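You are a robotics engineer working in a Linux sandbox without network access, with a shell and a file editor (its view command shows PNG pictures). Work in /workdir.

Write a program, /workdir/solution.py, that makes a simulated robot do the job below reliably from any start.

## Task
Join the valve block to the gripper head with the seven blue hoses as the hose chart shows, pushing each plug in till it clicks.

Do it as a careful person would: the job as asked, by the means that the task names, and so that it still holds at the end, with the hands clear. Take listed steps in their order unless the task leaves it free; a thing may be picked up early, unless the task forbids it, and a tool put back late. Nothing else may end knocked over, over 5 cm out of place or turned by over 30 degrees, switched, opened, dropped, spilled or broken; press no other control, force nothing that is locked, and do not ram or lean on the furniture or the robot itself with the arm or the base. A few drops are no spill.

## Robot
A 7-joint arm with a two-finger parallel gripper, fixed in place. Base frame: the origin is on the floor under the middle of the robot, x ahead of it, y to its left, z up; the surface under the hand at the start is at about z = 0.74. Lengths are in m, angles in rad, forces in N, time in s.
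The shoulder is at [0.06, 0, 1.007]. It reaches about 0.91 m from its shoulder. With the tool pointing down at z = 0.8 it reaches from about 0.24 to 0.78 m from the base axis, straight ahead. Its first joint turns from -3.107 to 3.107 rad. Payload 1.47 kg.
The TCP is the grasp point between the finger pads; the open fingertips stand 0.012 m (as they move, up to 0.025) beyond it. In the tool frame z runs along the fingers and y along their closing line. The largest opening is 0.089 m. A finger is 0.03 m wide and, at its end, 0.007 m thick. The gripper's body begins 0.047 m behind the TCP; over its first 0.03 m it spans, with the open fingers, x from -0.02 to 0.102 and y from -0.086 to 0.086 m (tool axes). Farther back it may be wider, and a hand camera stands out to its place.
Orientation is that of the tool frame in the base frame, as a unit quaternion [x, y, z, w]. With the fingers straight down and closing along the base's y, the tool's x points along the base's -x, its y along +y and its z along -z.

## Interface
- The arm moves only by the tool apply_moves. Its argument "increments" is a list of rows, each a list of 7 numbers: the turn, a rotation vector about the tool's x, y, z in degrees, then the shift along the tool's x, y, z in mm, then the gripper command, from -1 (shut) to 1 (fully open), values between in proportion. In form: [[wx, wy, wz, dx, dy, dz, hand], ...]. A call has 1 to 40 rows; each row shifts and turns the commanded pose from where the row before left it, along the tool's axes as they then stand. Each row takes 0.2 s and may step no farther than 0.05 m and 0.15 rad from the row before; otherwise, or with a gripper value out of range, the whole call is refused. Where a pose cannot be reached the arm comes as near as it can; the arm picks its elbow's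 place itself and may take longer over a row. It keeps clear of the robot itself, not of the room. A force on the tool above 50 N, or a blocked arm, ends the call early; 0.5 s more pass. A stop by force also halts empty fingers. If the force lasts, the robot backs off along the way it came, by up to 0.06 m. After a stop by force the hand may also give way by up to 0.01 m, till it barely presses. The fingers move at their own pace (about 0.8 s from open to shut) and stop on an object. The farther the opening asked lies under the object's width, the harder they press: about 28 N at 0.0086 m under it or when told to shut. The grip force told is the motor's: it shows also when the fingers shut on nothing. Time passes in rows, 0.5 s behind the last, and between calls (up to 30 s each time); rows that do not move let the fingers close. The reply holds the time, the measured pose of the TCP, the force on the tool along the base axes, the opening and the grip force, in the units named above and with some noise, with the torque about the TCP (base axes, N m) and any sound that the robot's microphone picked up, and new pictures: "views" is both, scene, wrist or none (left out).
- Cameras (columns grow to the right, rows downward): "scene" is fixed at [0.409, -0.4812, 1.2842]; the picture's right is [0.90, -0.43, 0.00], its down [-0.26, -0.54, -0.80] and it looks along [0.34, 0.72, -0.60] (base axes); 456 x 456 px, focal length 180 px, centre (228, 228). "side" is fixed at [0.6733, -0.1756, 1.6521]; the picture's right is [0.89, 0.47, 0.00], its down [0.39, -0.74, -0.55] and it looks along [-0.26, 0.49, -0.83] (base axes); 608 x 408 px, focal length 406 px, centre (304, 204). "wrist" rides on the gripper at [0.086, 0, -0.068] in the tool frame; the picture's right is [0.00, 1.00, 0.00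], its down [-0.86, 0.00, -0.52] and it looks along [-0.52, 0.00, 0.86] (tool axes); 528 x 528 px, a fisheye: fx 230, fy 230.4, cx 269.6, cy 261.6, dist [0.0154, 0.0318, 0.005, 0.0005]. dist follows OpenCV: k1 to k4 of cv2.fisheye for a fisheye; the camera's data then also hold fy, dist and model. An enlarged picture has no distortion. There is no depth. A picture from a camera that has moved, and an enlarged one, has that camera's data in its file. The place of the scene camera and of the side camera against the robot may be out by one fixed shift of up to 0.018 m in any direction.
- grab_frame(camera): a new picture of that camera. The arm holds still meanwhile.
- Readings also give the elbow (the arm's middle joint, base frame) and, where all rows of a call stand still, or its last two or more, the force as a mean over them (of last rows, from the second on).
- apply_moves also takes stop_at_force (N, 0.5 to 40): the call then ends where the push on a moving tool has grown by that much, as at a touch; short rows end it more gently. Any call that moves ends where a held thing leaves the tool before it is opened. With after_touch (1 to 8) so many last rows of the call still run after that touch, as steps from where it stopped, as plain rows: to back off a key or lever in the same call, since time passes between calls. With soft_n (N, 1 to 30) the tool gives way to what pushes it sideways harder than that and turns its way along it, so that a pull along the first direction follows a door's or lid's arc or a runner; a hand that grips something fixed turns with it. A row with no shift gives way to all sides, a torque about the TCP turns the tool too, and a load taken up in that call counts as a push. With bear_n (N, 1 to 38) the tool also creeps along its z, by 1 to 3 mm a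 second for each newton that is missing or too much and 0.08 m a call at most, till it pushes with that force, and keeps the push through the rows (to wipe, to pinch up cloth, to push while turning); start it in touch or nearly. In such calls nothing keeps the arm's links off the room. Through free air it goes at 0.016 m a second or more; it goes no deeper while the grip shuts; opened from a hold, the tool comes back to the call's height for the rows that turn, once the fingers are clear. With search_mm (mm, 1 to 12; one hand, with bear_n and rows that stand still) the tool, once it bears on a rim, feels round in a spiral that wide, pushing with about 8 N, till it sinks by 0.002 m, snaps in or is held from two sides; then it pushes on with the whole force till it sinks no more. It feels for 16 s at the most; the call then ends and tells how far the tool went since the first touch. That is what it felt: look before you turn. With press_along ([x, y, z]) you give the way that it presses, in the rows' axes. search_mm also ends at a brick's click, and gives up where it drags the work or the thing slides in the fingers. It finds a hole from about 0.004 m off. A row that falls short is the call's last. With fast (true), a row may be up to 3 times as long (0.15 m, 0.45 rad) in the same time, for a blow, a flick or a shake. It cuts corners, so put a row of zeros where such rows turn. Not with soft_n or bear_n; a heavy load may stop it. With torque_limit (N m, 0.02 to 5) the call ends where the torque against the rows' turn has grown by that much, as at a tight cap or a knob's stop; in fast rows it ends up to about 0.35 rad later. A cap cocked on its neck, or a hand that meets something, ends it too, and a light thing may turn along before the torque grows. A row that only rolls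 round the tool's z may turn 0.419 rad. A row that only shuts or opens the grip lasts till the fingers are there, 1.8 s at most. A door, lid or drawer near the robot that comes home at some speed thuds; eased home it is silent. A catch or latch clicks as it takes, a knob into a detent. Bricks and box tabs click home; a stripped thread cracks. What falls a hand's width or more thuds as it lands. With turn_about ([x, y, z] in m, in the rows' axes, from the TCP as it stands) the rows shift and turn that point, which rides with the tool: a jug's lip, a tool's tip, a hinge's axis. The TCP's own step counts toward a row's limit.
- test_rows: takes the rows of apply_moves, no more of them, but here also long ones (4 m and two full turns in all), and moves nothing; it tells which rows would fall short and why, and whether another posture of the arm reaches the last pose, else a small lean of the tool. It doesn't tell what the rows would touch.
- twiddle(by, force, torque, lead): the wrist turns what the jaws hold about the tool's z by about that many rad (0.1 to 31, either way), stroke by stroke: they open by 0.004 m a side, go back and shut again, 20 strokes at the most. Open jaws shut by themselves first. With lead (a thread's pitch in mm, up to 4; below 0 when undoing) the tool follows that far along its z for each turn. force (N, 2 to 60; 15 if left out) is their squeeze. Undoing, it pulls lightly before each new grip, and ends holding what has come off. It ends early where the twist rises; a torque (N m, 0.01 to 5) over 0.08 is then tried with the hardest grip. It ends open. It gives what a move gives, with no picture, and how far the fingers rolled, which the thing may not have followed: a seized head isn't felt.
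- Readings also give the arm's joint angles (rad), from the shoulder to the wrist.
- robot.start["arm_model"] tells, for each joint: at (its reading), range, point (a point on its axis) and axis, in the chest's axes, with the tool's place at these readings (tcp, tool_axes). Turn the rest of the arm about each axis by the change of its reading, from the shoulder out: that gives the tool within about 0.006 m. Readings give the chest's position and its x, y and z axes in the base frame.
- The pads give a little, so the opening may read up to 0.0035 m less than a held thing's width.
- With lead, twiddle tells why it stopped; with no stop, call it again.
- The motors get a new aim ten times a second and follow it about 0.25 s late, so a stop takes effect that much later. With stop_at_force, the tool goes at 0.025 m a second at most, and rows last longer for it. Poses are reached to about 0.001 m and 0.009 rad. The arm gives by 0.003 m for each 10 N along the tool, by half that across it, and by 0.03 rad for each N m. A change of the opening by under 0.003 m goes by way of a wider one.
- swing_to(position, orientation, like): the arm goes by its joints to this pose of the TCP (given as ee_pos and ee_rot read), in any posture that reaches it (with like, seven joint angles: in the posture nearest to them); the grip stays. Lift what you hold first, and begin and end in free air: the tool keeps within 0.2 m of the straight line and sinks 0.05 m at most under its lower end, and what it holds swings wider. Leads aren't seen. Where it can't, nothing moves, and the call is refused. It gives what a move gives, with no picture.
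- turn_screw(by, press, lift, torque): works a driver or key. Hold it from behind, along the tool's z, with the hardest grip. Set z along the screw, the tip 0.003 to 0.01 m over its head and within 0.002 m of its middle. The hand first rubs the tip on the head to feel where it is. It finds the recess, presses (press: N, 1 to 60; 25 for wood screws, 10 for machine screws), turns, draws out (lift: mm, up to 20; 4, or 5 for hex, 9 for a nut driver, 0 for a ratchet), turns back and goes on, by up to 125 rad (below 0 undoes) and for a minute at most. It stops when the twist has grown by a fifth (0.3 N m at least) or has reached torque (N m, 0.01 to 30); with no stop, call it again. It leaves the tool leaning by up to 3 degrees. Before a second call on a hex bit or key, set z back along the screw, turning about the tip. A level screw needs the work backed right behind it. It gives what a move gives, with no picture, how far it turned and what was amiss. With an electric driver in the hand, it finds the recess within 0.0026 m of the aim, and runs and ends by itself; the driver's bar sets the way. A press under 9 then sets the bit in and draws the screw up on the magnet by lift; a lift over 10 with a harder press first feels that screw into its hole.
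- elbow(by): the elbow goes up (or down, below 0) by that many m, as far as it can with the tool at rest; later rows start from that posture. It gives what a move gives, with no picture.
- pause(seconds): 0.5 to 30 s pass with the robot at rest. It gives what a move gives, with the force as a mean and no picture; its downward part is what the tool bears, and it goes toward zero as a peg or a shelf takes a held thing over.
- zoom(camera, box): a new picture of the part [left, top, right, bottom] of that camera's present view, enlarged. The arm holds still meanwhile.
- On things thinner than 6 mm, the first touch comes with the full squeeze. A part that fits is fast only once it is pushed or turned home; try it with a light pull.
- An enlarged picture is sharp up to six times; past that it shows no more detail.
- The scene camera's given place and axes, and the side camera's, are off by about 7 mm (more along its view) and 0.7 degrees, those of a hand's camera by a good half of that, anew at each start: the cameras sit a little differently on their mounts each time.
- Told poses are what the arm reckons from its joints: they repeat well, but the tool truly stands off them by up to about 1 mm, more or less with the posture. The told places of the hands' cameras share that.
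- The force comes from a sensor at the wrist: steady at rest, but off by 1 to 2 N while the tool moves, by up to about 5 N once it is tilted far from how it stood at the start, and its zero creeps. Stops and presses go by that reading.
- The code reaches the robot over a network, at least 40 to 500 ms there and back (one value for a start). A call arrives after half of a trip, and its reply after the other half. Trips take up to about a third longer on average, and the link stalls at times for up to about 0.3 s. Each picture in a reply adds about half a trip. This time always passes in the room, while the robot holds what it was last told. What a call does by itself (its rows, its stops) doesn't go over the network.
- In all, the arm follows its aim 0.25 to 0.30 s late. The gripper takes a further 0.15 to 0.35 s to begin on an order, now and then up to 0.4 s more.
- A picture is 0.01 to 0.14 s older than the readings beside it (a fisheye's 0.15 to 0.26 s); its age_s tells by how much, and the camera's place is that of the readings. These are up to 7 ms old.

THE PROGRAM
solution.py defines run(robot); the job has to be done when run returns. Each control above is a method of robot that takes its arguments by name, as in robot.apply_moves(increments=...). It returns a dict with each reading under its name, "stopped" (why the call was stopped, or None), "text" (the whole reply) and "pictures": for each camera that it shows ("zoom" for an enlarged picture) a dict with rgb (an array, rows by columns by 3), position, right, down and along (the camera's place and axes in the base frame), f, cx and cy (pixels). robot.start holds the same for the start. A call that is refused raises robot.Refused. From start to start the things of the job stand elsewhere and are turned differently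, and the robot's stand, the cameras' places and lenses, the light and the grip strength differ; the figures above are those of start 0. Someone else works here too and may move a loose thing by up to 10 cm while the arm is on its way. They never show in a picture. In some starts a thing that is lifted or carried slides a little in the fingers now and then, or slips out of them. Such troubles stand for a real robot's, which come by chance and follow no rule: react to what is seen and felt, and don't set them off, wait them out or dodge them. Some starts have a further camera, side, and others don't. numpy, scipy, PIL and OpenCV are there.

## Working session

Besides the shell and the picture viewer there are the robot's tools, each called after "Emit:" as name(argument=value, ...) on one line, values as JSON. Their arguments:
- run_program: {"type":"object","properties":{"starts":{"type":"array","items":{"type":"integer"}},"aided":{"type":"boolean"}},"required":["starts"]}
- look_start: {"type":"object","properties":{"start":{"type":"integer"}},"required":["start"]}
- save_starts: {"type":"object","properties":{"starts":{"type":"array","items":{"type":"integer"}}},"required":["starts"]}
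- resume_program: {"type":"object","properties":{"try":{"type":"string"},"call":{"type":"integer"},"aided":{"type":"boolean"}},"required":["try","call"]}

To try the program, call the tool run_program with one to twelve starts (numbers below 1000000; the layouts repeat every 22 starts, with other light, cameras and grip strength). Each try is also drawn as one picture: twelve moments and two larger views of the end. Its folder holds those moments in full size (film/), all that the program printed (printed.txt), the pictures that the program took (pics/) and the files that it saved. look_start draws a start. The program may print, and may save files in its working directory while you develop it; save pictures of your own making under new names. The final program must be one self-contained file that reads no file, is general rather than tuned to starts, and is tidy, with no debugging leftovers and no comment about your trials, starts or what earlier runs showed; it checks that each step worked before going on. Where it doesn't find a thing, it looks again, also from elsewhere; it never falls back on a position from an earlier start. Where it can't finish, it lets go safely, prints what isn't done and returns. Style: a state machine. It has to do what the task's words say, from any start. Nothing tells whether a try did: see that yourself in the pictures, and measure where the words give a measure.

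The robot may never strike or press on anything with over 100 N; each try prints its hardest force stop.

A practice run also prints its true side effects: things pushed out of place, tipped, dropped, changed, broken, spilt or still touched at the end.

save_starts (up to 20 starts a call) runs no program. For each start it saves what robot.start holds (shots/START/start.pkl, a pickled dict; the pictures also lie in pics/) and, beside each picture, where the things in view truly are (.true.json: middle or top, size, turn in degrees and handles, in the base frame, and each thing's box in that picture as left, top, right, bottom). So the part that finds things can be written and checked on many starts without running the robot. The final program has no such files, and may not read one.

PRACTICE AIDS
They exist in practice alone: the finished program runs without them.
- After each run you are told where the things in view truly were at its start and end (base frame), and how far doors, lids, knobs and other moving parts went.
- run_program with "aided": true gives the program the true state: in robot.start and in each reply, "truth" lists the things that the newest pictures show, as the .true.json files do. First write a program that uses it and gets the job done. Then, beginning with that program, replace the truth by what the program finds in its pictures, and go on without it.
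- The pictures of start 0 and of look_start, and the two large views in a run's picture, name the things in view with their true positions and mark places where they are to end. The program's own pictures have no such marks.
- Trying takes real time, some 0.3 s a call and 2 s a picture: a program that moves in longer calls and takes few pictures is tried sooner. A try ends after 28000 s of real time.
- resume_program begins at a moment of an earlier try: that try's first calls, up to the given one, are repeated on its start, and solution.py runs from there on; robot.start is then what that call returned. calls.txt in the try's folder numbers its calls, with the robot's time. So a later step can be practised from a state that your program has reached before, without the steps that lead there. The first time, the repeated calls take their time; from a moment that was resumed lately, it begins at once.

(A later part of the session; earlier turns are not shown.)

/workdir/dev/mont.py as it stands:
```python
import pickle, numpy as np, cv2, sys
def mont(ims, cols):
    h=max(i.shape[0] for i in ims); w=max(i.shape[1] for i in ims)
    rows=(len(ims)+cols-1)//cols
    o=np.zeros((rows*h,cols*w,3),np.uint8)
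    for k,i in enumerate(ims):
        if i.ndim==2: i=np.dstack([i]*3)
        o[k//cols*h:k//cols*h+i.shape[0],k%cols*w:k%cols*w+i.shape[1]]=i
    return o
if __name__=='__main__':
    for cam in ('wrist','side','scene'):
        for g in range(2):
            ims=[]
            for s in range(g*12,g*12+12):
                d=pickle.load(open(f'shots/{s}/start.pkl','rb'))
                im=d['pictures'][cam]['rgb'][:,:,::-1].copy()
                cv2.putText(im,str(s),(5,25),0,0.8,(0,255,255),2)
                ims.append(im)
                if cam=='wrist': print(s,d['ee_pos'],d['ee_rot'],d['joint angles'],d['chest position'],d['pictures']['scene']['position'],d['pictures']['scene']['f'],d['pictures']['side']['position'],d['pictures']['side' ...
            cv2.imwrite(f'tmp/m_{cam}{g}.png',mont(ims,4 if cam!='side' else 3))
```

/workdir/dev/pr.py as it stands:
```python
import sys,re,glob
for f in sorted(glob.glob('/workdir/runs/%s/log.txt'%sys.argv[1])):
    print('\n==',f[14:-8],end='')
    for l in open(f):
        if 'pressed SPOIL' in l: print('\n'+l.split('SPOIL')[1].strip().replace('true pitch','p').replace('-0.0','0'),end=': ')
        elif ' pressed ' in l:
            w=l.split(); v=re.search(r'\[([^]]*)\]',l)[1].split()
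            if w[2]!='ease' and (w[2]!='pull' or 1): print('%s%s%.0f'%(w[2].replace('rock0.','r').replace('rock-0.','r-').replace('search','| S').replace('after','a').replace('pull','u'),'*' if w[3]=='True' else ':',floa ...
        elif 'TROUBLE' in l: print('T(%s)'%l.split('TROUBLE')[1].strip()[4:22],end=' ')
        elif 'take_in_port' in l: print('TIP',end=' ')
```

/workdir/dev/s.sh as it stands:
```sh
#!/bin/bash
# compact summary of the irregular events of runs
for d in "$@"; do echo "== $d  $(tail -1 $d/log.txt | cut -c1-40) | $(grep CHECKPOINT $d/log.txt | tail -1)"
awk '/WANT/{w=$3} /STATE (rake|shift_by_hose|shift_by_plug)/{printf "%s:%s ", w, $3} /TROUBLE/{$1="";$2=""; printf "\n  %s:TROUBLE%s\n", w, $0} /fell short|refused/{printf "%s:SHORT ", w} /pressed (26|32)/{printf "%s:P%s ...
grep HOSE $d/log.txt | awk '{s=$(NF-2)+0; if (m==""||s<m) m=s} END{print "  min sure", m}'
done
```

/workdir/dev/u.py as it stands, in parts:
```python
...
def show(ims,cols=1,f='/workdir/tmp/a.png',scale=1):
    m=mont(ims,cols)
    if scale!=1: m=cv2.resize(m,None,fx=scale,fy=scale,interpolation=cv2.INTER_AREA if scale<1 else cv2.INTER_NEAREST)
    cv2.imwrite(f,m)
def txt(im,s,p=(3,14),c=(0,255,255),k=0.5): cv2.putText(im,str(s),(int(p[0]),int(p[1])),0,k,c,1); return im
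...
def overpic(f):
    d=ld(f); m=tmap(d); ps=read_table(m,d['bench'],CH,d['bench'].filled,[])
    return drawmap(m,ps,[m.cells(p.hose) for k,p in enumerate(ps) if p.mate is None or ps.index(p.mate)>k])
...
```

Emit:
run_program(starts=[3011,3033,3055,3077,3099,3121,3012,3008,2997,2995,2999,2992])

```text
start 3011: the program ran to its end; ended at 920 s after 589 calls; force stops 0; side effects: none; picture: runs/034_start3011/film.png
truly, at the start (base frame, m): blue air hose middle [0.31, 0.223, 0.743]; hose plug middle [0.114, 0.414, 0.747], turned 45.0 degrees; hose plug middle [0.504, 0.03, 0.747], turned -135.0 degrees; blue air hose middle [0.204, 0.302, 0.743]; hose plug middle [0.015, 0.5, 0.747], turned 44.0 degrees; hose plug middle [0.392, 0.104, 0.747], turned -136.0 degrees; blue air hose middle [0.425, 0.219, 0.744]; hose plug middle [0.22, 0.39, 0.747], turned 35.0 degrees; hose plug middle [0.663, 0.088, 0.747], turned -123.0 degrees; blue air hose middle [0.31, 0.441, 0.746]; hose plug middle [0.156, 0.639, 0.747], turned 47.0 degrees; hose plug middle [0.272, 0.226, 0.75], turned 123.0 degrees; blue air hose middle [0.348, 0.202, 0.734]; hose plug middle [0.184, 0.219, 0.619], turned -156.0 degrees; hose plug middle [0.535, 0.051, 0.747], turned -146.0 degrees; blue air hose middle [0.31, 0.408, 0.743]
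truly, at the end (base frame, m): blue air hose middle [0.453, 0.275, 0.767]; hose plug middle [0.391, 0.483, 0.788], turned -45.0 degrees; hose plug middle [0.66, 0.214, 0.788], turned -45.0 degrees; blue air hose middle [0.452, 0.257, 0.76]; hose plug middle [0.42, 0.455, 0.788], turned -45.0 degrees; hose plug middle [0.603, 0.271, 0.788], turned -45.0 degrees; blue air hose middle [0.416, 0.309, 0.763]; hose plug middle [0.363, 0.511, 0.788], turned -45.0 degrees; hose plug middle [0.575, 0.299, 0.788], turned -45.0 degrees; blue air hose middle [0.342, 0.413, 0.761]; hose plug middle [0.25, 0.625, 0.788], turned -45.0 degrees; hose plug middle [0.547, 0.328, 0.788], turned -45.0 degrees; blue air hose middle [0.422, 0.331, 0.772]; hose plug middle [0.335, 0.54, 0.788], turned 135.0 degrees; hose plug middle [0.632, 0.242, 0.788], turned -49.0 degrees; blue air hose middle [0.308, 0.405, 0.759]
Chart: 1-C, 2-A, 3-B, 4-F, 5-D, 6-G, 7-E
All seven hoses are joined as the chart shows; every plug held a light pull.

start 3033: the program ran to its end; ended at 1040 s after 637 calls; force stops 0; side effects: none; picture: runs/034_start3033/film.png
truly, at the start (base frame, m): blue air hose middle [0.31, 0.223, 0.743]; hose plug middle [0.114, 0.414, 0.747], turned 45.0 degrees; hose plug middle [0.504, 0.03, 0.747], turned -135.0 degrees; blue air hose middle [0.204, 0.302, 0.743]; hose plug middle [0.015, 0.5, 0.747], turned 44.0 degrees; hose plug middle [0.392, 0.104, 0.747], turned -136.0 degrees; blue air hose middle [0.425, 0.219, 0.744]; hose plug middle [0.22, 0.39, 0.747], turned 35.0 degrees; hose plug middle [0.663, 0.088, 0.747], turned -123.0 degrees; blue air hose middle [0.31, 0.441, 0.746]; hose plug middle [0.156, 0.639, 0.747], turned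 47.0 degrees; hose plug middle [0.272, 0.226, 0.75], turned 123.0 degrees; blue air hose middle [0.348, 0.202, 0.734]; hose plug middle [0.184, 0.219, 0.619], turned -156.0 degrees; hose plug middle [0.535, 0.051, 0.747], turned -146.0 degrees; blue air hose middle [0.31, 0.408, 0.743]
truly, at the end (base frame, m): blue air hose middle [0.42, 0.328, 0.775]; hose plug middle [0.335, 0.54, 0.788], turned -45.0 degrees; hose plug middle [0.631, 0.243, 0.788], turned -46.0 degrees; blue air hose middle [0.404, 0.312, 0.762]; hose plug middle [0.363, 0.511, 0.788], turned -45.0 degrees; hose plug middle [0.575, 0.299, 0.788], turned -45.0 degrees; blue air hose middle [0.446, 0.28, 0.767]; hose plug middle [0.391, 0.483, 0.788], turned -45.0 degrees; hose plug middle [0.66, 0.214, 0.788], turned -46.0 degrees; blue air hose middle [0.337, 0.415, 0.769]; hose plug middle [0.25, 0.625, 0.788], turned -45.0 degrees; hose plug middle [0.547, 0.328, 0.788], turned -45.0 degrees; blue air hose middle [0.426, 0.282, 0.76]; hose plug middle [0.42, 0.455, 0.788], turned 135.0 degrees; hose plug middle [0.603, 0.271, 0.788], turned 135.0 degrees; blue air hose middle [0.297, 0.406, 0.76]
Chart: 1-C, 2-A, 3-B, 4-F, 5-D, 6-G, 7-E
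All seven hoses are joined as the chart shows; every plug held a light pull.

start 3055: the program ran to its end; ended at 934 s after 635 calls; force stops 0; side effects: none; picture: runs/034_start3055/film.png
truly, at the start (base frame, m): blue air hose middle [0.31, 0.223, 0.743]; hose plug middle [0.114, 0.414, 0.747], turned 45.0 degrees; hose plug middle [0.504, 0.03, 0.747], turned -135.0 degrees; blue air hose middle [0.204, 0.302, 0.743]; hose plug middle [0.015, 0.5, 0.747], turned 44.0 degrees; hose plug middle [0.392, 0.104, 0.747], turned -136.0 degrees; blue air hose middle [0.425, 0.219, 0.744]; hose plug middle [0.22, 0.39, 0.747], turned 35.0 degrees; hose plug middle [0.663, 0.088, 0.747], turned -123.0 degrees; blue air hose middle [0.31, 0.441, 0.746]; hose plug middle [0.156, 0.639, 0.747], turned 47.0 degrees; hose plug middle [0.272, 0.226, 0.75], turned 123.0 degrees; blue air hose middle [0.348, 0.202, 0.734]; hose plug middle [0.184, 0.219, 0.619], turned -156.0 degrees; hose plug middle [0.535, 0.051, 0.747], turned -146.0 degrees; blue air hose middle [0.31, 0.408, 0.743]
truly, at the end (base frame, m): blue air hose middle [0.451, 0.276, 0.768]; hose plug middle [0.391, 0.483, 0.788], turned -45.0 degrees; hose plug middle [0.66, 0.214, 0.788], turned -46.0 degrees; blue air hose middle [0.475, 0.266, 0.769]; hose plug middle [0.42, 0.455, 0.788], turned -45.0 degrees; hose plug middle [0.603, 0.271, 0.788], turned -45.0 degrees; blue air hose middle [0.384, 0.318, 0.76]; hose plug middle [0.363, 0.511, 0.788], turned -45.0 degrees; hose plug middle [0.575, 0.299, 0.788], turned -45.0 degrees; blue air hose middle [0.337, 0.413, 0.768]; hose plug middle [0.25, 0.624, 0.788], turned -45.0 degrees; hose plug middle [0.547, 0.328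, 0.788], turned -46.0 degrees; blue air hose middle [0.429, 0.331, 0.771]; hose plug middle [0.335, 0.54, 0.788], turned 135.0 degrees; hose plug middle [0.632, 0.243, 0.788], turned -48.0 degrees; blue air hose middle [0.301, 0.408, 0.76]
Chart: 1-C, 2-A, 3-B, 4-F, 5-D, 6-G, 7-E
All seven hoses are joined as the chart shows; every plug held a light pull.

start 3077: the program ran to its end; ended at 1069 s after 659 calls; force stops 0; side effects: none; picture: runs/034_start3077/film.png
truly, at the start (base frame, m): blue air hose middle [0.31, 0.223, 0.743]; hose plug middle [0.114, 0.414, 0.747], turned 45.0 degrees; hose plug middle [0.504, 0.03, 0.747], turned -135.0 degrees; blue air hose middle [0.204, 0.302, 0.743]; hose plug middle [0.015, 0.5, 0.747], turned 44.0 degrees; hose plug middle [0.392, 0.104, 0.747], turned -136.0 degrees; blue air hose middle [0.425, 0.219, 0.744]; hose plug middle [0.22, 0.39, 0.747], turned 35.0 degrees; hose plug middle [0.663, 0.088, 0.747], turned -123.0 degrees; blue air hose middle [0.31, 0.441, 0.746]; hose plug middle [0.156, 0.639, 0.747], turned 47.0 degrees; hose plug middle [0.272, 0.226, 0.75], turned 123.0 degrees; blue air hose middle [0.348, 0.202, 0.734]; hose plug middle [0.184, 0.219, 0.619], turned -156.0 degrees; hose plug middle [0.535, 0.051, 0.747], turned -146.0 degrees; blue air hose middle [0.31, 0.408, 0.743]
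truly, at the end (base frame, m): blue air hose middle [0.451, 0.278, 0.769]; hose plug middle [0.391, 0.483, 0.788], turned -45.0 degrees; hose plug middle [0.66, 0.214, 0.788], turned -46.0 degrees; blue air hose middle [0.452, 0.256, 0.761]; hose plug middle [0.42, 0.455, 0.788], turned -45.0 degrees; hose plug middle [0.604, 0.271, 0.788], turned -45.0 degrees; blue air hose middle [0.416, 0.309, 0.764]; hose plug middle [0.363, 0.511, 0.788], turned -45.0 degrees; hose plug middle [0.575, 0.299, 0.788], turned -45.0 degrees; blue air hose middle [0.341, 0.413, 0.762]; hose plug middle [0.25, 0.625, 0.788], turned -45.0 degrees; hose plug middle [0.547, 0.328, 0.788], turned -128.0 degrees; blue air hose middle [0.423, 0.333, 0.774]; hose plug middle [0.335, 0.54, 0.788], turned 135.0 degrees; hose plug middle [0.632, 0.243, 0.788], turned -47.0 degrees; blue air hose middle [0.299, 0.407, 0.758]
Chart: 1-C, 2-A, 3-B, 4-F, 5-D, 6-G, 7-E
All seven hoses are joined as the chart shows; every plug held a light pull.

start 3099: the program ran to its end; ended at 962 s after 636 calls; force stops 0; side effects: none; picture: runs/034_start3099/film.png
truly, at the start (base frame, m): blue air hose middle [0.31, 0.223, 0.743]; hose plug middle [0.114, 0.414, 0.747], turned 45.0 degrees; hose plug middle [0.504, 0.03, 0.747], turned -135.0 degrees; blue air hose middle [0.204, 0.302, 0.743]; hose plug middle [0.015, 0.5, 0.747], turned 44.0 degrees; hose plug middle [0.392, 0.104, 0.747], turned -136.0 degrees; blue air hose middle [0.425, 0.219, 0.744]; hose plug middle [0.22, 0.39, 0.747], turned 35.0 degrees; hose plug middle [0.663, 0.088, 0.747], turned -123.0 degrees; blue air hose middle [0.31, 0.441, 0.746]; hose plug middle [0.156, 0.639, 0.747], turned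 47.0 degrees; hose plug middle [0.272, 0.226, 0.75], turned 123.0 degrees; blue air hose middle [0.348, 0.202, 0.734]; hose plug middle [0.184, 0.219, 0.619], turned -156.0 degrees; hose plug middle [0.535, 0.051, 0.747], turned -146.0 degrees; blue air hose middle [0.31, 0.408, 0.743]
truly, at the end (base frame, m): blue air hose middle [0.421, 0.328, 0.772]; hose plug middle [0.335, 0.54, 0.788], turned -45.0 degrees; hose plug middle [0.632, 0.243, 0.788], turned -45.0 degrees; blue air hose middle [0.406, 0.31, 0.762]; hose plug middle [0.363, 0.511, 0.788], turned -45.0 degrees; hose plug middle [0.575, 0.299, 0.788], turned -45.0 degrees; blue air hose middle [0.423, 0.272, 0.758]; hose plug middle [0.42, 0.455, 0.788], turned -45.0 degrees; hose plug middle [0.604, 0.271, 0.788], turned -45.0 degrees; blue air hose middle [0.341, 0.413, 0.765]; hose plug middle [0.25, 0.625, 0.788], turned -45.0 degrees; hose plug middle [0.547, 0.328, 0.788], turned -46.0 degrees; blue air hose middle [0.447, 0.284, 0.768]; hose plug middle [0.391, 0.483, 0.788], turned 135.0 degrees; hose plug middle [0.66, 0.215, 0.788], turned 133.0 degrees; blue air hose middle [0.302, 0.405, 0.757]
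Chart: 1-C, 2-A, 3-B, 4-F, 5-D, 6-G, 7-E
All seven hoses are joined as the chart shows; every plug held a light pull.

start 3121: the program ran to its end; ended at 1302 s after 661 calls; force stops 0; side effects: none; picture: runs/034_start3121/film.png
truly, at the start (base frame, m): blue air hose middle [0.31, 0.223, 0.743]; hose plug middle [0.114, 0.414, 0.747], turned 45.0 degrees; hose plug middle [0.504, 0.03, 0.747], turned -135.0 degrees; blue air hose middle [0.204, 0.302, 0.743]; hose plug middle [0.015, 0.5, 0.747], turned 44.0 degrees; hose plug middle [0.392, 0.104, 0.747], turned -136.0 degrees; blue air hose middle [0.425, 0.219, 0.744]; hose plug middle [0.22, 0.39, 0.747], turned 35.0 degrees; hose plug middle [0.663, 0.088, 0.747], turned -123.0 degrees; blue air hose middle [0.31, 0.441, 0.746]; hose plug middle [0.156, 0.639, 0.747], turned 47.0 degrees; hose plug middle [0.272, 0.226, 0.75], turned 123.0 degrees; blue air hose middle [0.348, 0.202, 0.734]; hose plug middle [0.184, 0.219, 0.619], turned -156.0 degrees; hose plug middle [0.535, 0.051, 0.747], turned -146.0 degrees; blue air hose middle [0.31, 0.408, 0.743]
truly, at the end (base frame, m): blue air hose middle [0.42, 0.328, 0.775]; hose plug middle [0.335, 0.54, 0.788], turned -45.0 degrees; hose plug middle [0.632, 0.243, 0.788], turned -45.0 degrees; blue air hose middle [0.383, 0.319, 0.762]; hose plug middle [0.363, 0.511, 0.788], turned -45.0 degrees; hose plug middle [0.575, 0.299, 0.788], turned -45.0 degrees; blue air hose middle [0.427, 0.267, 0.76]; hose plug middle [0.42, 0.455, 0.788], turned -45.0 degrees; hose plug middle [0.603, 0.271, 0.788], turned -45.0 degrees; blue air hose middle [0.336, 0.417, 0.769]; hose plug middle [0.25, 0.625, 0.788], turned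 -45.0 degrees; hose plug middle [0.547, 0.327, 0.788], turned -44.0 degrees; blue air hose middle [0.451, 0.28, 0.77]; hose plug middle [0.391, 0.483, 0.788], turned 135.0 degrees; hose plug middle [0.66, 0.214, 0.788], turned 134.0 degrees; blue air hose middle [0.295, 0.408, 0.76]
Chart: 1-C, 2-A, 3-B, 4-F, 5-D, 6-G, 7-E
All seven hoses are joined as the chart shows; every plug held a light pull.

start 3012: the program ran to its end; ended at 1061 s after 604 calls; force stops 0; side effects: none; picture: runs/034_start3012/film.png
truly, at the start (base frame, m): blue air hose middle [0.289, -0.299, 0.743]; hose plug middle [0.451, -0.085, 0.747], turned -54.0 degrees; hose plug middle [0.122, -0.515, 0.747], turned 141.0 degrees; blue air hose middle [0.395, -0.167, 0.745]; hose plug middle [0.59, 0.017, 0.747], turned -34.0 degrees; hose plug middle [0.2, -0.35, 0.747], turned 155.0 degrees; blue air hose middle [0.334, -0.361, 0.745]; hose plug middle [0.276, -0.168, 0.746], turned 70.0 degrees; hose plug middle [0.214, -0.588, 0.747], turned 149.0 degrees; blue air hose middle [0.481, -0.124, 0.744]; hose plug middle [0.63, 0.103, 0.747], turned -44.0 degrees; hose plug middle [0.328, -0.347, 0.747], turned 134.0 degrees; blue air hose middle [0.4, -0.245, 0.743]; hose plug middle [0.574, -0.033, 0.747], turned -37.0 degrees; hose plug middle [0.222, -0.452, 0.747], turned 140.0 degrees; blue air hose middle [0.533, -0.283, 0.743]
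truly, at the end (base frame, m): blue air hose middle [0.378, -0.314, 0.761]; hose plug middle [0.561, -0.313, 0.788], turned -135.0 degrees; hose plug middle [0.377, -0.497, 0.788], turned -135.0 degrees; blue air hose middle [0.428, -0.274, 0.761]; hose plug middle [0.618, -0.257, 0.788], turned -135.0 degrees; hose plug middle [0.406, -0.469, 0.788], turned -135.0 degrees; blue air hose middle [0.385, -0.355, 0.759]; hose plug middle [0.589, -0.285, 0.788], turned -135.0 degrees; hose plug middle [0.321, -0.554, 0.788], turned -136.0 degrees; blue air hose middle [0.519, -0.23, 0.763]; hose plug middle [0.731, -0.143, 0.788], turned -135.0 degrees; hose plug middle [0.434, -0.44, 0.788], turned -136.0 degrees; blue air hose middle [0.437, -0.316, 0.763]; hose plug middle [0.646, -0.229, 0.788], turned -135.0 degrees; hose plug middle [0.349, -0.525, 0.788], turned -135.0 degrees; blue air hose middle [0.524, -0.197, 0.76]
Chart: 1-C, 2-A, 3-B, 4-F, 5-D, 6-G, 7-E
All seven hoses are joined as the chart shows; every plug held a light pull.

start 3008: the program ran to its end; ended at 960 s after 673 calls; force stops 0; side effects: none; picture: runs/034_start3008/film.png
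truly, at the start (base frame, m): blue air hose middle [0.349, 0.166, 0.743]; hose plug middle [0.161, 0.364, 0.747], turned 43.0 degrees; hose plug middle [0.536, -0.034, 0.747], turned -137.0 degrees; blue air hose middle [0.312, 0.238, 0.743]; hose plug middle [0.119, 0.432, 0.747], turned 45.0 degrees; hose plug middle [0.504, 0.043, 0.747], turned -135.0 degrees; blue air hose middle [0.472, 0.156, 0.743]; hose plug middle [0.264, 0.334, 0.747], turned 49.0 degrees; hose plug middle [0.678, -0.024, 0.747], turned -131.0 degrees; blue air hose middle [0.427, 0.321, 0.743]; hose plug middle [0.279, 0.549, 0.747], turned 43.0 degrees; hose plug middle [0.57, 0.088, 0.747], turned -147.0 degrees; blue air hose middle [0.541, 0.266, 0.744]; hose plug middle [0.374, 0.479, 0.747], turned 47.0 degrees; hose plug middle [0.694, 0.039, 0.747], turned -143.0 degrees; blue air hose middle [0.452, 0.389, 0.745]
truly, at the end (base frame, m): blue air hose middle [0.472, 0.241, 0.763]; hose plug middle [0.434, 0.441, 0.788], turned -45.0 degrees; hose plug middle [0.646, 0.229, 0.788], turned -45.0 degrees; blue air hose middle [0.518, 0.209, 0.767]; hose plug middle [0.462, 0.412, 0.788], turned -45.0 degrees; hose plug middle [0.731, 0.144, 0.788], turned -46.0 degrees; blue air hose middle [0.503, 0.194, 0.759]; hose plug middle [0.49, 0.384, 0.788], turned -45.0 degrees; hose plug middle [0.674, 0.2, 0.788], turned -45.0 degrees; blue air hose middle [0.408, 0.342, 0.762]; hose plug middle [0.321, 0.554, 0.788], turned -45.0 degrees; hose plug middle [0.618, 0.257, 0.788], turned -45.0 degrees; blue air hose middle [0.491, 0.264, 0.761]; hose plug middle [0.406, 0.469, 0.788], turned -45.0 degrees; hose plug middle [0.702, 0.172, 0.788], turned -45.0 degrees; blue air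 hose middle [0.402, 0.333, 0.76]
Chart: 1-C, 2-A, 3-B, 4-F, 5-D, 6-G, 7-E
Trying anew: the hose is not between the fingers
All seven hoses are joined as the chart shows; every plug held a light pull.

start 2997: the program ran to its end; ended at 973 s after 646 calls; force stops 0; side effects: none; picture: runs/034_start2997/film.png
truly, at the start (base frame, m): blue air hose middle [0.352, 0.016, 0.743]; hose plug middle [0.345, 0.289, 0.747], turned 1.0 degrees; hose plug middle [0.358, -0.258, 0.747], turned -179.0 degrees; blue air hose middle [0.405, 0.187, 0.743]; hose plug middle [0.414, 0.461, 0.747], turned -2.0 degrees; hose plug middle [0.394, -0.086, 0.747], turned 178.0 degrees; blue air hose middle [0.42, 0.062, 0.743]; hose plug middle [0.433, 0.335, 0.747], turned -3.0 degrees; hose plug middle [0.406, -0.211, 0.747], turned 177.0 degrees; blue air hose middle [0.469, 0.1, 0.743]; hose plug middle [0.477, 0.373, 0.747], turned -2.0 degrees; hose plug middle [0.46, -0.173, 0.747], turned 178.0 degrees; blue air hose middle [0.605, -0.028, 0.743]; hose plug middle [0.595, 0.245, 0.747], turned 2.0 degrees; hose plug middle [0.616, -0.302, 0.747], turned -178.0 degrees; blue air hose middle [0.569, 0.154, 0.744]
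truly, at the end (base frame, m): blue air hose middle [0.496, -0.026, 0.762]; hose plug middle [0.618, 0.125, 0.788], turned -90.0 degrees; hose plug middle [0.618, -0.135, 0.788], turned -90.0 degrees; blue air hose middle [0.497, 0.175, 0.76]; hose plug middle [0.618, 0.325, 0.788], turned -90.0 degrees; hose plug middle [0.618, 0.025, 0.788], turned -90.0 degrees; blue air hose middle [0.513, -0.019, 0.768]; hose plug middle [0.618, 0.165, 0.788], turned -90.0 degrees; hose plug middle [0.618, -0.215, 0.788], turned -91.0 degrees; blue air hose middle [0.532, 0.034, 0.767]; hose plug middle [0.618, 0.245, 0.788], turned -90.0 degrees; hose plug middle [0.618, -0.175, 0.788], turned -90.0 degrees; blue air hose middle [0.501, 0.051, 0.756]; hose plug middle [0.618, 0.205, 0.788], turned -90.0 degrees; hose plug middle [0.618, -0.095, 0.788], turned -90.0 degrees; blue air hose middle [0.531, 0.153, 0.764]
Chart: 1-C, 2-A, 3-B, 4-F, 5-D, 6-G, 7-E
All seven hoses are joined as the chart shows; every plug held a light pull.

start 2995: the program ran to its end; ended at 878 s after 619 calls; force stops 0; side effects: none; picture: runs/034_start2995/film.png
truly, at the start (base frame, m): blue air hose middle [0.322, -0.124, 0.743]; hose plug middle [0.325, 0.149, 0.747], turned -1.0 degrees; hose plug middle [0.318, -0.398, 0.747], turned 179.0 degrees; blue air hose middle [0.344, 0.006, 0.743]; hose plug middle [0.344, 0.28, 0.747], turned 0.0 degrees; hose plug middle [0.344, -0.267, 0.747], turned 180.0 degrees; blue air hose middle [0.383, -0.06, 0.743]; hose plug middle [0.394, 0.213, 0.747], turned -3.0 degrees; hose plug middle [0.369, -0.333, 0.747], turned 177.0 degrees; blue air hose middle [0.358, 0.029, 0.745]; hose plug middle [0.302, 0.296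, 0.747], turned 12.0 degrees; hose plug middle [0.403, -0.24, 0.747], turned -171.0 degrees; blue air hose middle [0.518, 0.081, 0.743]; hose plug middle [0.448, 0.343, 0.747], turned 15.0 degrees; hose plug middle [0.565, -0.185, 0.747], turned -163.0 degrees; blue air hose middle [0.484, 0.072, 0.744]
truly, at the end (base frame, m): blue air hose middle [0.454, -0.062, 0.763]; hose plug middle [0.568, 0.105, 0.788], turned -90.0 degrees; hose plug middle [0.568, -0.195, 0.788], turned -90.0 degrees; blue air hose middle [0.465, -0.114, 0.767]; hose plug middle [0.568, 0.065, 0.788], turned -90.0 degrees; hose plug middle [0.568, -0.315, 0.788], turned -91.0 degrees; blue air hose middle [0.444, -0.117, 0.76]; hose plug middle [0.568, 0.025, 0.788], turned -90.0 degrees; hose plug middle [0.568, -0.235, 0.788], turned -90.0 degrees; blue air hose middle [0.457, 0.014, 0.762]; hose plug middle [0.568, 0.185, 0.788], turned -90.0 degrees; hose plug middle [0.568, -0.115, 0.788], turned -90.0 degrees; blue air hose middle [0.486, 0.055, 0.761]; hose plug middle [0.568, 0.265, 0.788], turned -90.0 degrees; hose plug middle [0.568, -0.155, 0.788], turned -90.0 degrees; blue air hose middle [0.447, 0.078, 0.759]
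Chart: 1-C, 2-A, 3-B, 4-F, 5-D, 6-G, 7-E
All seven hoses are joined as the chart shows; every plug held a light pull.

start 2999: the program ran to its end; ended at 1081 s after 664 calls; force stops 0; side effects: none; picture: runs/034_start2999/film.png
truly, at the start (base frame, m): blue air hose middle [0.32, -0.145, 0.743]; hose plug middle [0.318, 0.128, 0.747], turned 0.0 degrees; hose plug middle [0.321, -0.419, 0.747], turned -180.0 degrees; blue air hose middle [0.303, -0.045, 0.743]; hose plug middle [0.301, 0.228, 0.747], turned 0.0 degrees; hose plug middle [0.303, -0.319, 0.747], turned -180.0 degrees; blue air hose middle [0.395, -0.18, 0.743]; hose plug middle [0.413, 0.093, 0.747], turned -8.0 degrees; hose plug middle [0.391, -0.453, 0.747], turned 180.0 degrees; blue air hose middle [0.376, -0.103, 0.743]; hose plug middle [0.393, 0.17, 0.747], turned -4.0 degrees; hose plug middle [0.356, -0.375, 0.747], turned 176.0 degrees; blue air hose middle [0.564, -0.263, 0.743]; hose plug middle [0.568, 0.011, 0.747], turned -3.0 degrees; hose plug middle [0.58, -0.535, 0.747], turned -175.0 degrees; blue air hose middle [0.494, -0.056, 0.744]
truly, at the end (base frame, m): blue air hose middle [0.446, -0.069, 0.762]; hose plug middle [0.568, 0.085, 0.788], turned -90.0 degrees; hose plug middle [0.568, -0.215, 0.788], turned -90.0 degrees; blue air hose middle [0.446, -0.022, 0.762]; hose plug middle [0.568, 0.125, 0.788], turned -90.0 degrees; hose plug middle [0.568, -0.175, 0.788], turned -91.0 degrees; blue air hose middle [0.447, -0.15, 0.759]; hose plug middle [0.568, 0.005, 0.788], turned -90.0 degrees; hose plug middle [0.568, -0.295, 0.788], turned -90.0 degrees; blue air hose middle [0.442, -0.191, 0.76]; hose plug middle [0.568, -0.075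, 0.788], turned -90.0 degrees; hose plug middle [0.568, -0.335, 0.788], turned -90.0 degrees; blue air hose middle [0.476, -0.229, 0.758]; hose plug middle [0.568, -0.035, 0.788], turned -90.0 degrees; hose plug middle [0.568, -0.415, 0.788], turned -91.0 degrees; blue air hose middle [0.484, -0.046, 0.761]
Chart: 1-C, 2-A, 3-B, 4-F, 5-D, 6-G, 7-E
Trying anew: the fingers met something
All seven hoses are joined as the chart shows; every plug held a light pull.

start 2992: the program ran to its end; ended at 887 s after 626 calls; force stops 0; side effects: none; picture: runs/034_start2992/film.png
truly, at the start (base frame, m): blue air hose middle [0.395, 0.197, 0.743]; hose plug middle [0.2, 0.389, 0.747], turned 45.0 degrees; hose plug middle [0.589, 0.003, 0.747], turned -135.0 degrees; blue air hose middle [0.313, 0.329, 0.743]; hose plug middle [0.116, 0.519, 0.747], turned 46.0 degrees; hose plug middle [0.509, 0.138, 0.747], turned -134.0 degrees; blue air hose middle [0.46, 0.234, 0.743]; hose plug middle [0.272, 0.432, 0.747], turned 43.0 degrees; hose plug middle [0.648, 0.035, 0.747], turned -136.0 degrees; blue air hose middle [0.458, 0.441, 0.743]; hose plug middle [0.275, 0.643, 0.747], turned 37.0 degrees; hose plug middle [0.648, 0.244, 0.747], turned -136.0 degrees; blue air hose middle [0.506, 0.285, 0.743]; hose plug middle [0.312, 0.479, 0.747], turned 45.0 degrees; hose plug middle [0.698, 0.09, 0.747], turned -135.0 degrees; blue air hose middle [0.566, 0.351, 0.744]
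truly, at the end (base frame, m): blue air hose middle [0.55, 0.229, 0.763]; hose plug middle [0.526, 0.42, 0.788], turned -45.0 degrees; hose plug middle [0.71, 0.236, 0.788], turned -45.0 degrees; blue air hose middle [0.402, 0.37, 0.761]; hose plug middle [0.384, 0.561, 0.788], turned -45.0 degrees; hose plug middle [0.596, 0.349, 0.788], turned -45.0 degrees; blue air hose middle [0.557, 0.24, 0.765]; hose plug middle [0.498, 0.448, 0.788], turned -45.0 degrees; hose plug middle [0.766, 0.179, 0.788], turned -45.0 degrees; blue air hose middle [0.447, 0.381, 0.759]; hose plug middle [0.356, 0.589, 0.788], turned -45.0 degrees; hose plug middle [0.653, 0.292, 0.788], turned -45.0 degrees; blue air hose middle [0.529, 0.296, 0.768]; hose plug middle [0.441, 0.504, 0.788], turned -45.0 degrees; hose plug middle [0.738, 0.207, 0.788], turned -45.0 degrees; blue air hose middle [0.444, 0.353, 0.76]
Chart: 1-C, 2-A, 3-B, 4-F, 5-D, 6-G, 7-E
All seven hoses are joined as the chart shows; every plug held a light pull.
```

```bash
cd /workdir; cp -r src tmp/src_034; dev/s.sh runs/034_* | cut -c1-220; python3 dev/pr.py '034*' | tail -14 | cut -c1-200; cat dev/chk.py; python3 dev/chk.py <<'E'
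3011 391 483 660 214 420 455 603 271 363 511 575 299 250 625 547 328 335 540 632 242
3012 561 -313 377 -497 618 -257 406 -469 589 -285 321 -554 731 -143 434 -440 646 -229 349 -525
3008 434 441 646 229 462 412 731 144 490 384 674 200 321 554 618 257 406 469 702 172
2997 618 125 618 -135 618 325 618 25 618 165 618 -215 618 245 618 -175 618 205 618 -95
2995 568 105 568 -195 568 65 568 -315 568 25 568 -235 568 185 568 -115 568 265 568 -155
2999 568 85 568 -215 568 125 568 -175 568 5 568 -295 568 -75 568 -335 568 -35 568 -415
2992 526 420 710 236 384 561 596 349 498 448 766 179 356 589 653 292 441 504 738 207
E
```

```text
== runs/034_start2992   2139 STATE finish |  2121 CHECKPOINT t 885.7000
4:hose A:rake A:plug B:rake B:hose C:plug D:plug 
  min sure 4.9
== runs/034_start2995   2085 STATE finish |  2067 CHECKPOINT t 876.7000
6:rake 5:plug 4:plug A:rake A:plug C:plug D:plug 
  min sure 14
== runs/034_start2997   2320 STATE finish |  2300 CHECKPOINT t 971.6000
6:rake 5:hose A:plug B:rake B:rake C:plug D:rake E:plug 
  min sure 9.1
== runs/034_start2999   2311 STATE finish |  2288 CHECKPOINT t 1078.0000
7:rake 7:rake 
  7:TROUBLE  the fingers met something
7:rake 6:plug 5:hose 3:plug A:plug G:plug G:plug 
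  min sure 15.4
== runs/034_start3008   2386 STATE finish |  2370 CHECKPOINT t 959.0000
6:rake 4:hose 3:hose 
  3:TROUBLE  the hose is not between the fingers
2:hose 2:hose A:plug A:plug B:rake 
  min sure 7.9
== runs/034_start3011   2444 STATE finish |  2424 CHECKPOINT t 919.0000
[0+13] 7:hose 7:plug 5:rake 3:plug B:plug 
  min sure 6
== runs/034_start3012   2389 STATE finish |  2370 CHECKPOINT t 1056.8000
7:plug 3:rake A:plug B:rake C:plug C:plug 
  min sure 8.5
== runs/034_start3033   2565 STATE finish |  2550 CHECKPOINT t 1037.1000
[0+13] 7:hose 7:plug 5:rake 3:plug B:plug C:plug E:plug 
  min sure 7.7
== runs/034_start3055   2453 STATE finish |  2433 CHECKPOINT t 933.1000
[0+13] 7:hose 7:plug 5:rake 3:plug B:plug C:plug C:plug 
  min sure 6
== runs/034_start3077   2527 STATE finish |  2517 CHECKPOINT t 1067.0000
[0+13] 7:hose 7:plug 5:rake 3:plug B:plug C:plug C:plug F:plug 
  min sure 6
== runs/034_start3099   2468 STATE finish |  2455 CHECKPOINT t 961.5000
[0+13] 7:hose 7:plug 5:rake 3:plug C:plug C:plug D:plug 
  min sure 11.5
== runs/034_start3121   2658 STATE finish |  2644 CHECKPOINT t 1296.0000
[0+13] 7:hose 7:plug 5:rake 3:plug B:plug C:plug C:plug D:plug 
  min sure 16.2

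== 034_start2992| S*0 r00*1 give*1 u*1 | S*1 r00*1 give*1 u*1 | S*1 r00*1 give*1 u*1 | S*1 r00*1 give*1 u*1 | S*1 r00*1 give*1 u*1 | S*1 r00*2 give*2 u*2 | S*1 r00*1 give*1 u*1 | S*1 r00*1 give*1 u*1 
== 034_start2995| S*2 r00*2 give*2 u*2 | S*1 r00*2 give*2 u*2 | S*1 r00*1 give*1 u*1 | S*2 r00*2 give*2 u*2 | S*2 r00*2 give*2 u*2 | S*1 r00*1 give*1 u*1 | S*1 r00*1 give*1 u*1 | S*3 r00*3 give*3 u*3 
== 034_start2997| S*-0 r00*1 give*1 u*1 | S*0 r00*1 give*1 u*0 | S*0 r00*0 give*0 u*0 | S*-0 r00*0 give*0 u*0 | S*-0 r00*-0 give*-0 u*-0 | S*1 r00*1 give*1 u*1 | S*0 r00*1 give*1 u*1 | S*1 r00*1 give*
== 034_start2999T(fingers met someth) | S*-0 r00*1 give*1 u*1 | S*-0 r00*1 give*1 u*1 | S*1 r00*1 give*1 u*1 | S*-0 r00*1 give*1 u*1 | S*0 r00*1 give*1 u*1 | S*1 r00*1 give*1 u*1 | S*1 r00*1 give*1 u*
== 034_start3008| S*2 r00*2 give*2 u*2 | S*2 r00*3 give*3 u*3 | S*2 r00*3 give*3 u*3 | S*3 r00*3 give*4 u*4 T(hose is not betwee) | S*3 r00*4 give*4 u*4 | S:-1 r00*4 give*4 u*4 | S*3 r00*4 give*4 u*4 
== 034_start3011| S*1 r00*1 give*1 u*1 | S*1 r00*2 give*2 u*2 | S*1 r00*1 give*1 u*1 | S*1 r00*2 give*2 u*2 | S*1 r00*2 give*2 u*2 | S:-2 r00*1 give*1 u*1 | S*1 r00*1 give*2 u*2 | S:-1 r00:-1 give*2 r
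== 034_start3012| S*2 r00*2 give*2 u*2 | S*1 r00*2 give*2 u*2 | S*1 r00*1 give*1 u*1 | S*0 r00*1 give*1 u*1 | S*-0 r00*0 give*1 u*1 | S*-0 r00*0 give*0 u*0 | S*-0 r00*-0 give*-0 u*-0 | S:-2 r00*-0 giv
== 034_start3033| S*1 r00*1 give*1 u*1 | S*1 r00*2 give*2 u*2 | S*1 r00*2 give*2 u*2 | S*1 r00*2 give*2 u*2 | S*2 r00*2 give*2 u*2 | S*1 r00*2 give*2 u*2 | S*1 r00*2 give*2 u*2 | S:-1 r00*1 give*1 u*1
== 034_start3055| S*1 r00*1 give*1 u*1 | S*1 r00*1 give*1 u*1 | S*1 r00*1 give*1 u*1 | S*0 r00*0 give*0 u*0 | S*1 r00*1 give*1 u*1 | S*1 r00*1 give*1 u*1 | S*1 r00*1 give*1 u*1 | S:-2 r00*1 give*1 u*1
== 034_start3077| S*2 r00*3 give*3 u*3 | S*2 r00*2 give*2 u*2 | S*1 r00*2 give*2 u*2 | S*1 r00*2 give*2 u*2 | S*1 r00*2 give*2 u*2 | S*1 r00*2 give*2 u*2 | S*1 r00*1 give*1 u*1 | S*0 r00*0 give*0 u*0 
== 034_start3099| S*1 r00*2 give*2 u*2 | S*1 r00*2 give*2 u*2 | S*2 r00*2 give*2 u*2 | S*1 r00*2 give*2 u*2 | S*2 r00*2 give*2 u*2 | S*2 r00*2 give*2 u*2 | S*2 r00*2 give*2 u*2 | S:0 r00*3 give*4 u*4 
== 034_start3121| S*1 r00*1 give*1 u*1 | S*1 r00*1 give*1 u*1 | S*1 r00*1 give*1 u*1 | S*1 r00*1 give*1 u*1 | S*1 r00*2 give*2 u*2 | S*1 r00*2 give*2 u*2 | S*2 r00*2 give*2 u*2 | S:-2 r00*2 give*2 u*2
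import sys,re,numpy as np
# stdin: lines "start x1 y1 x2 y2 ..." (mm)
for l in sys.stdin:
    w=l.split()
    if not w: continue
    p=np.array(w[1:],float).reshape(-1,2,2); q=p.reshape(-1,2)
    c=q.mean(0); u,s,v=np.linalg.svd(q-c); a=(q-c)@v[0]; off=(q-c)@v[1]
    if v[0][1]>0: a=-a
    # port coordinates: valves 0..240, head 340..580
    best=None
    for o in np.arange(0,241,40):
        r=a-a.min()+o
        if all(min(abs(x-y) for y in list(range(0,241,40))+list(range(340,581,40)))<3 for x in r):
            n=[str(int(round(x/40))+1) if x<290 else 'ABCDEFG'[int(round((x-340)/40))] for x in r]
            best=(best or [])+[sorted(''.join(sorted(n[i:i+2])) for i in range(0,len(n),2))]
    ok=[set(b)<=set('1C 2A 3B 4F 5D 6G 7E'.split()) for b in best or []]
    print(w[0],best,ok,'off line %.1f mm'%abs(off).max())
3011 [['1C', '4F', '5D', '6G', '7E']] [True] off line 0.5 mm
3012 [['1C', '4F', '5D', '6G', '7E']] [True] off line 0.4 mm
3008 [['1C', '4F', '5D', '6G', '7E']] [True] off line 0.5 mm
2997 [['2A', '4F', '5D', '6G', '7E']] [True] off line 0.0 mm
2995 [['1C', '3B', '5D', '6G', '7E']] [True] off line 0.0 mm
2999 [['2A', '3B', '5D', '6G', '7E']] [True] off line 0.0 mm
2992 [['1C', '2A', '4F', '6G', '7E']] [True] off line 0.5 mm
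```

```bash
cd /workdir/dev; python3 - <<'E' >/dev/null
from u import *
ims=[]
for d in sorted(glob.glob('/workdir/runs/034_*')):
    f=sorted(glob.glob(d+'/d*_over.pkl'))[-1]
    ims.append(txt(overpic(f)[:680,380:1820].copy(),d[-4:],(10,640),k=2,c=(0,0,255)))
show(ims,3,scale=0.42)
E
```

```text
(no output)
```

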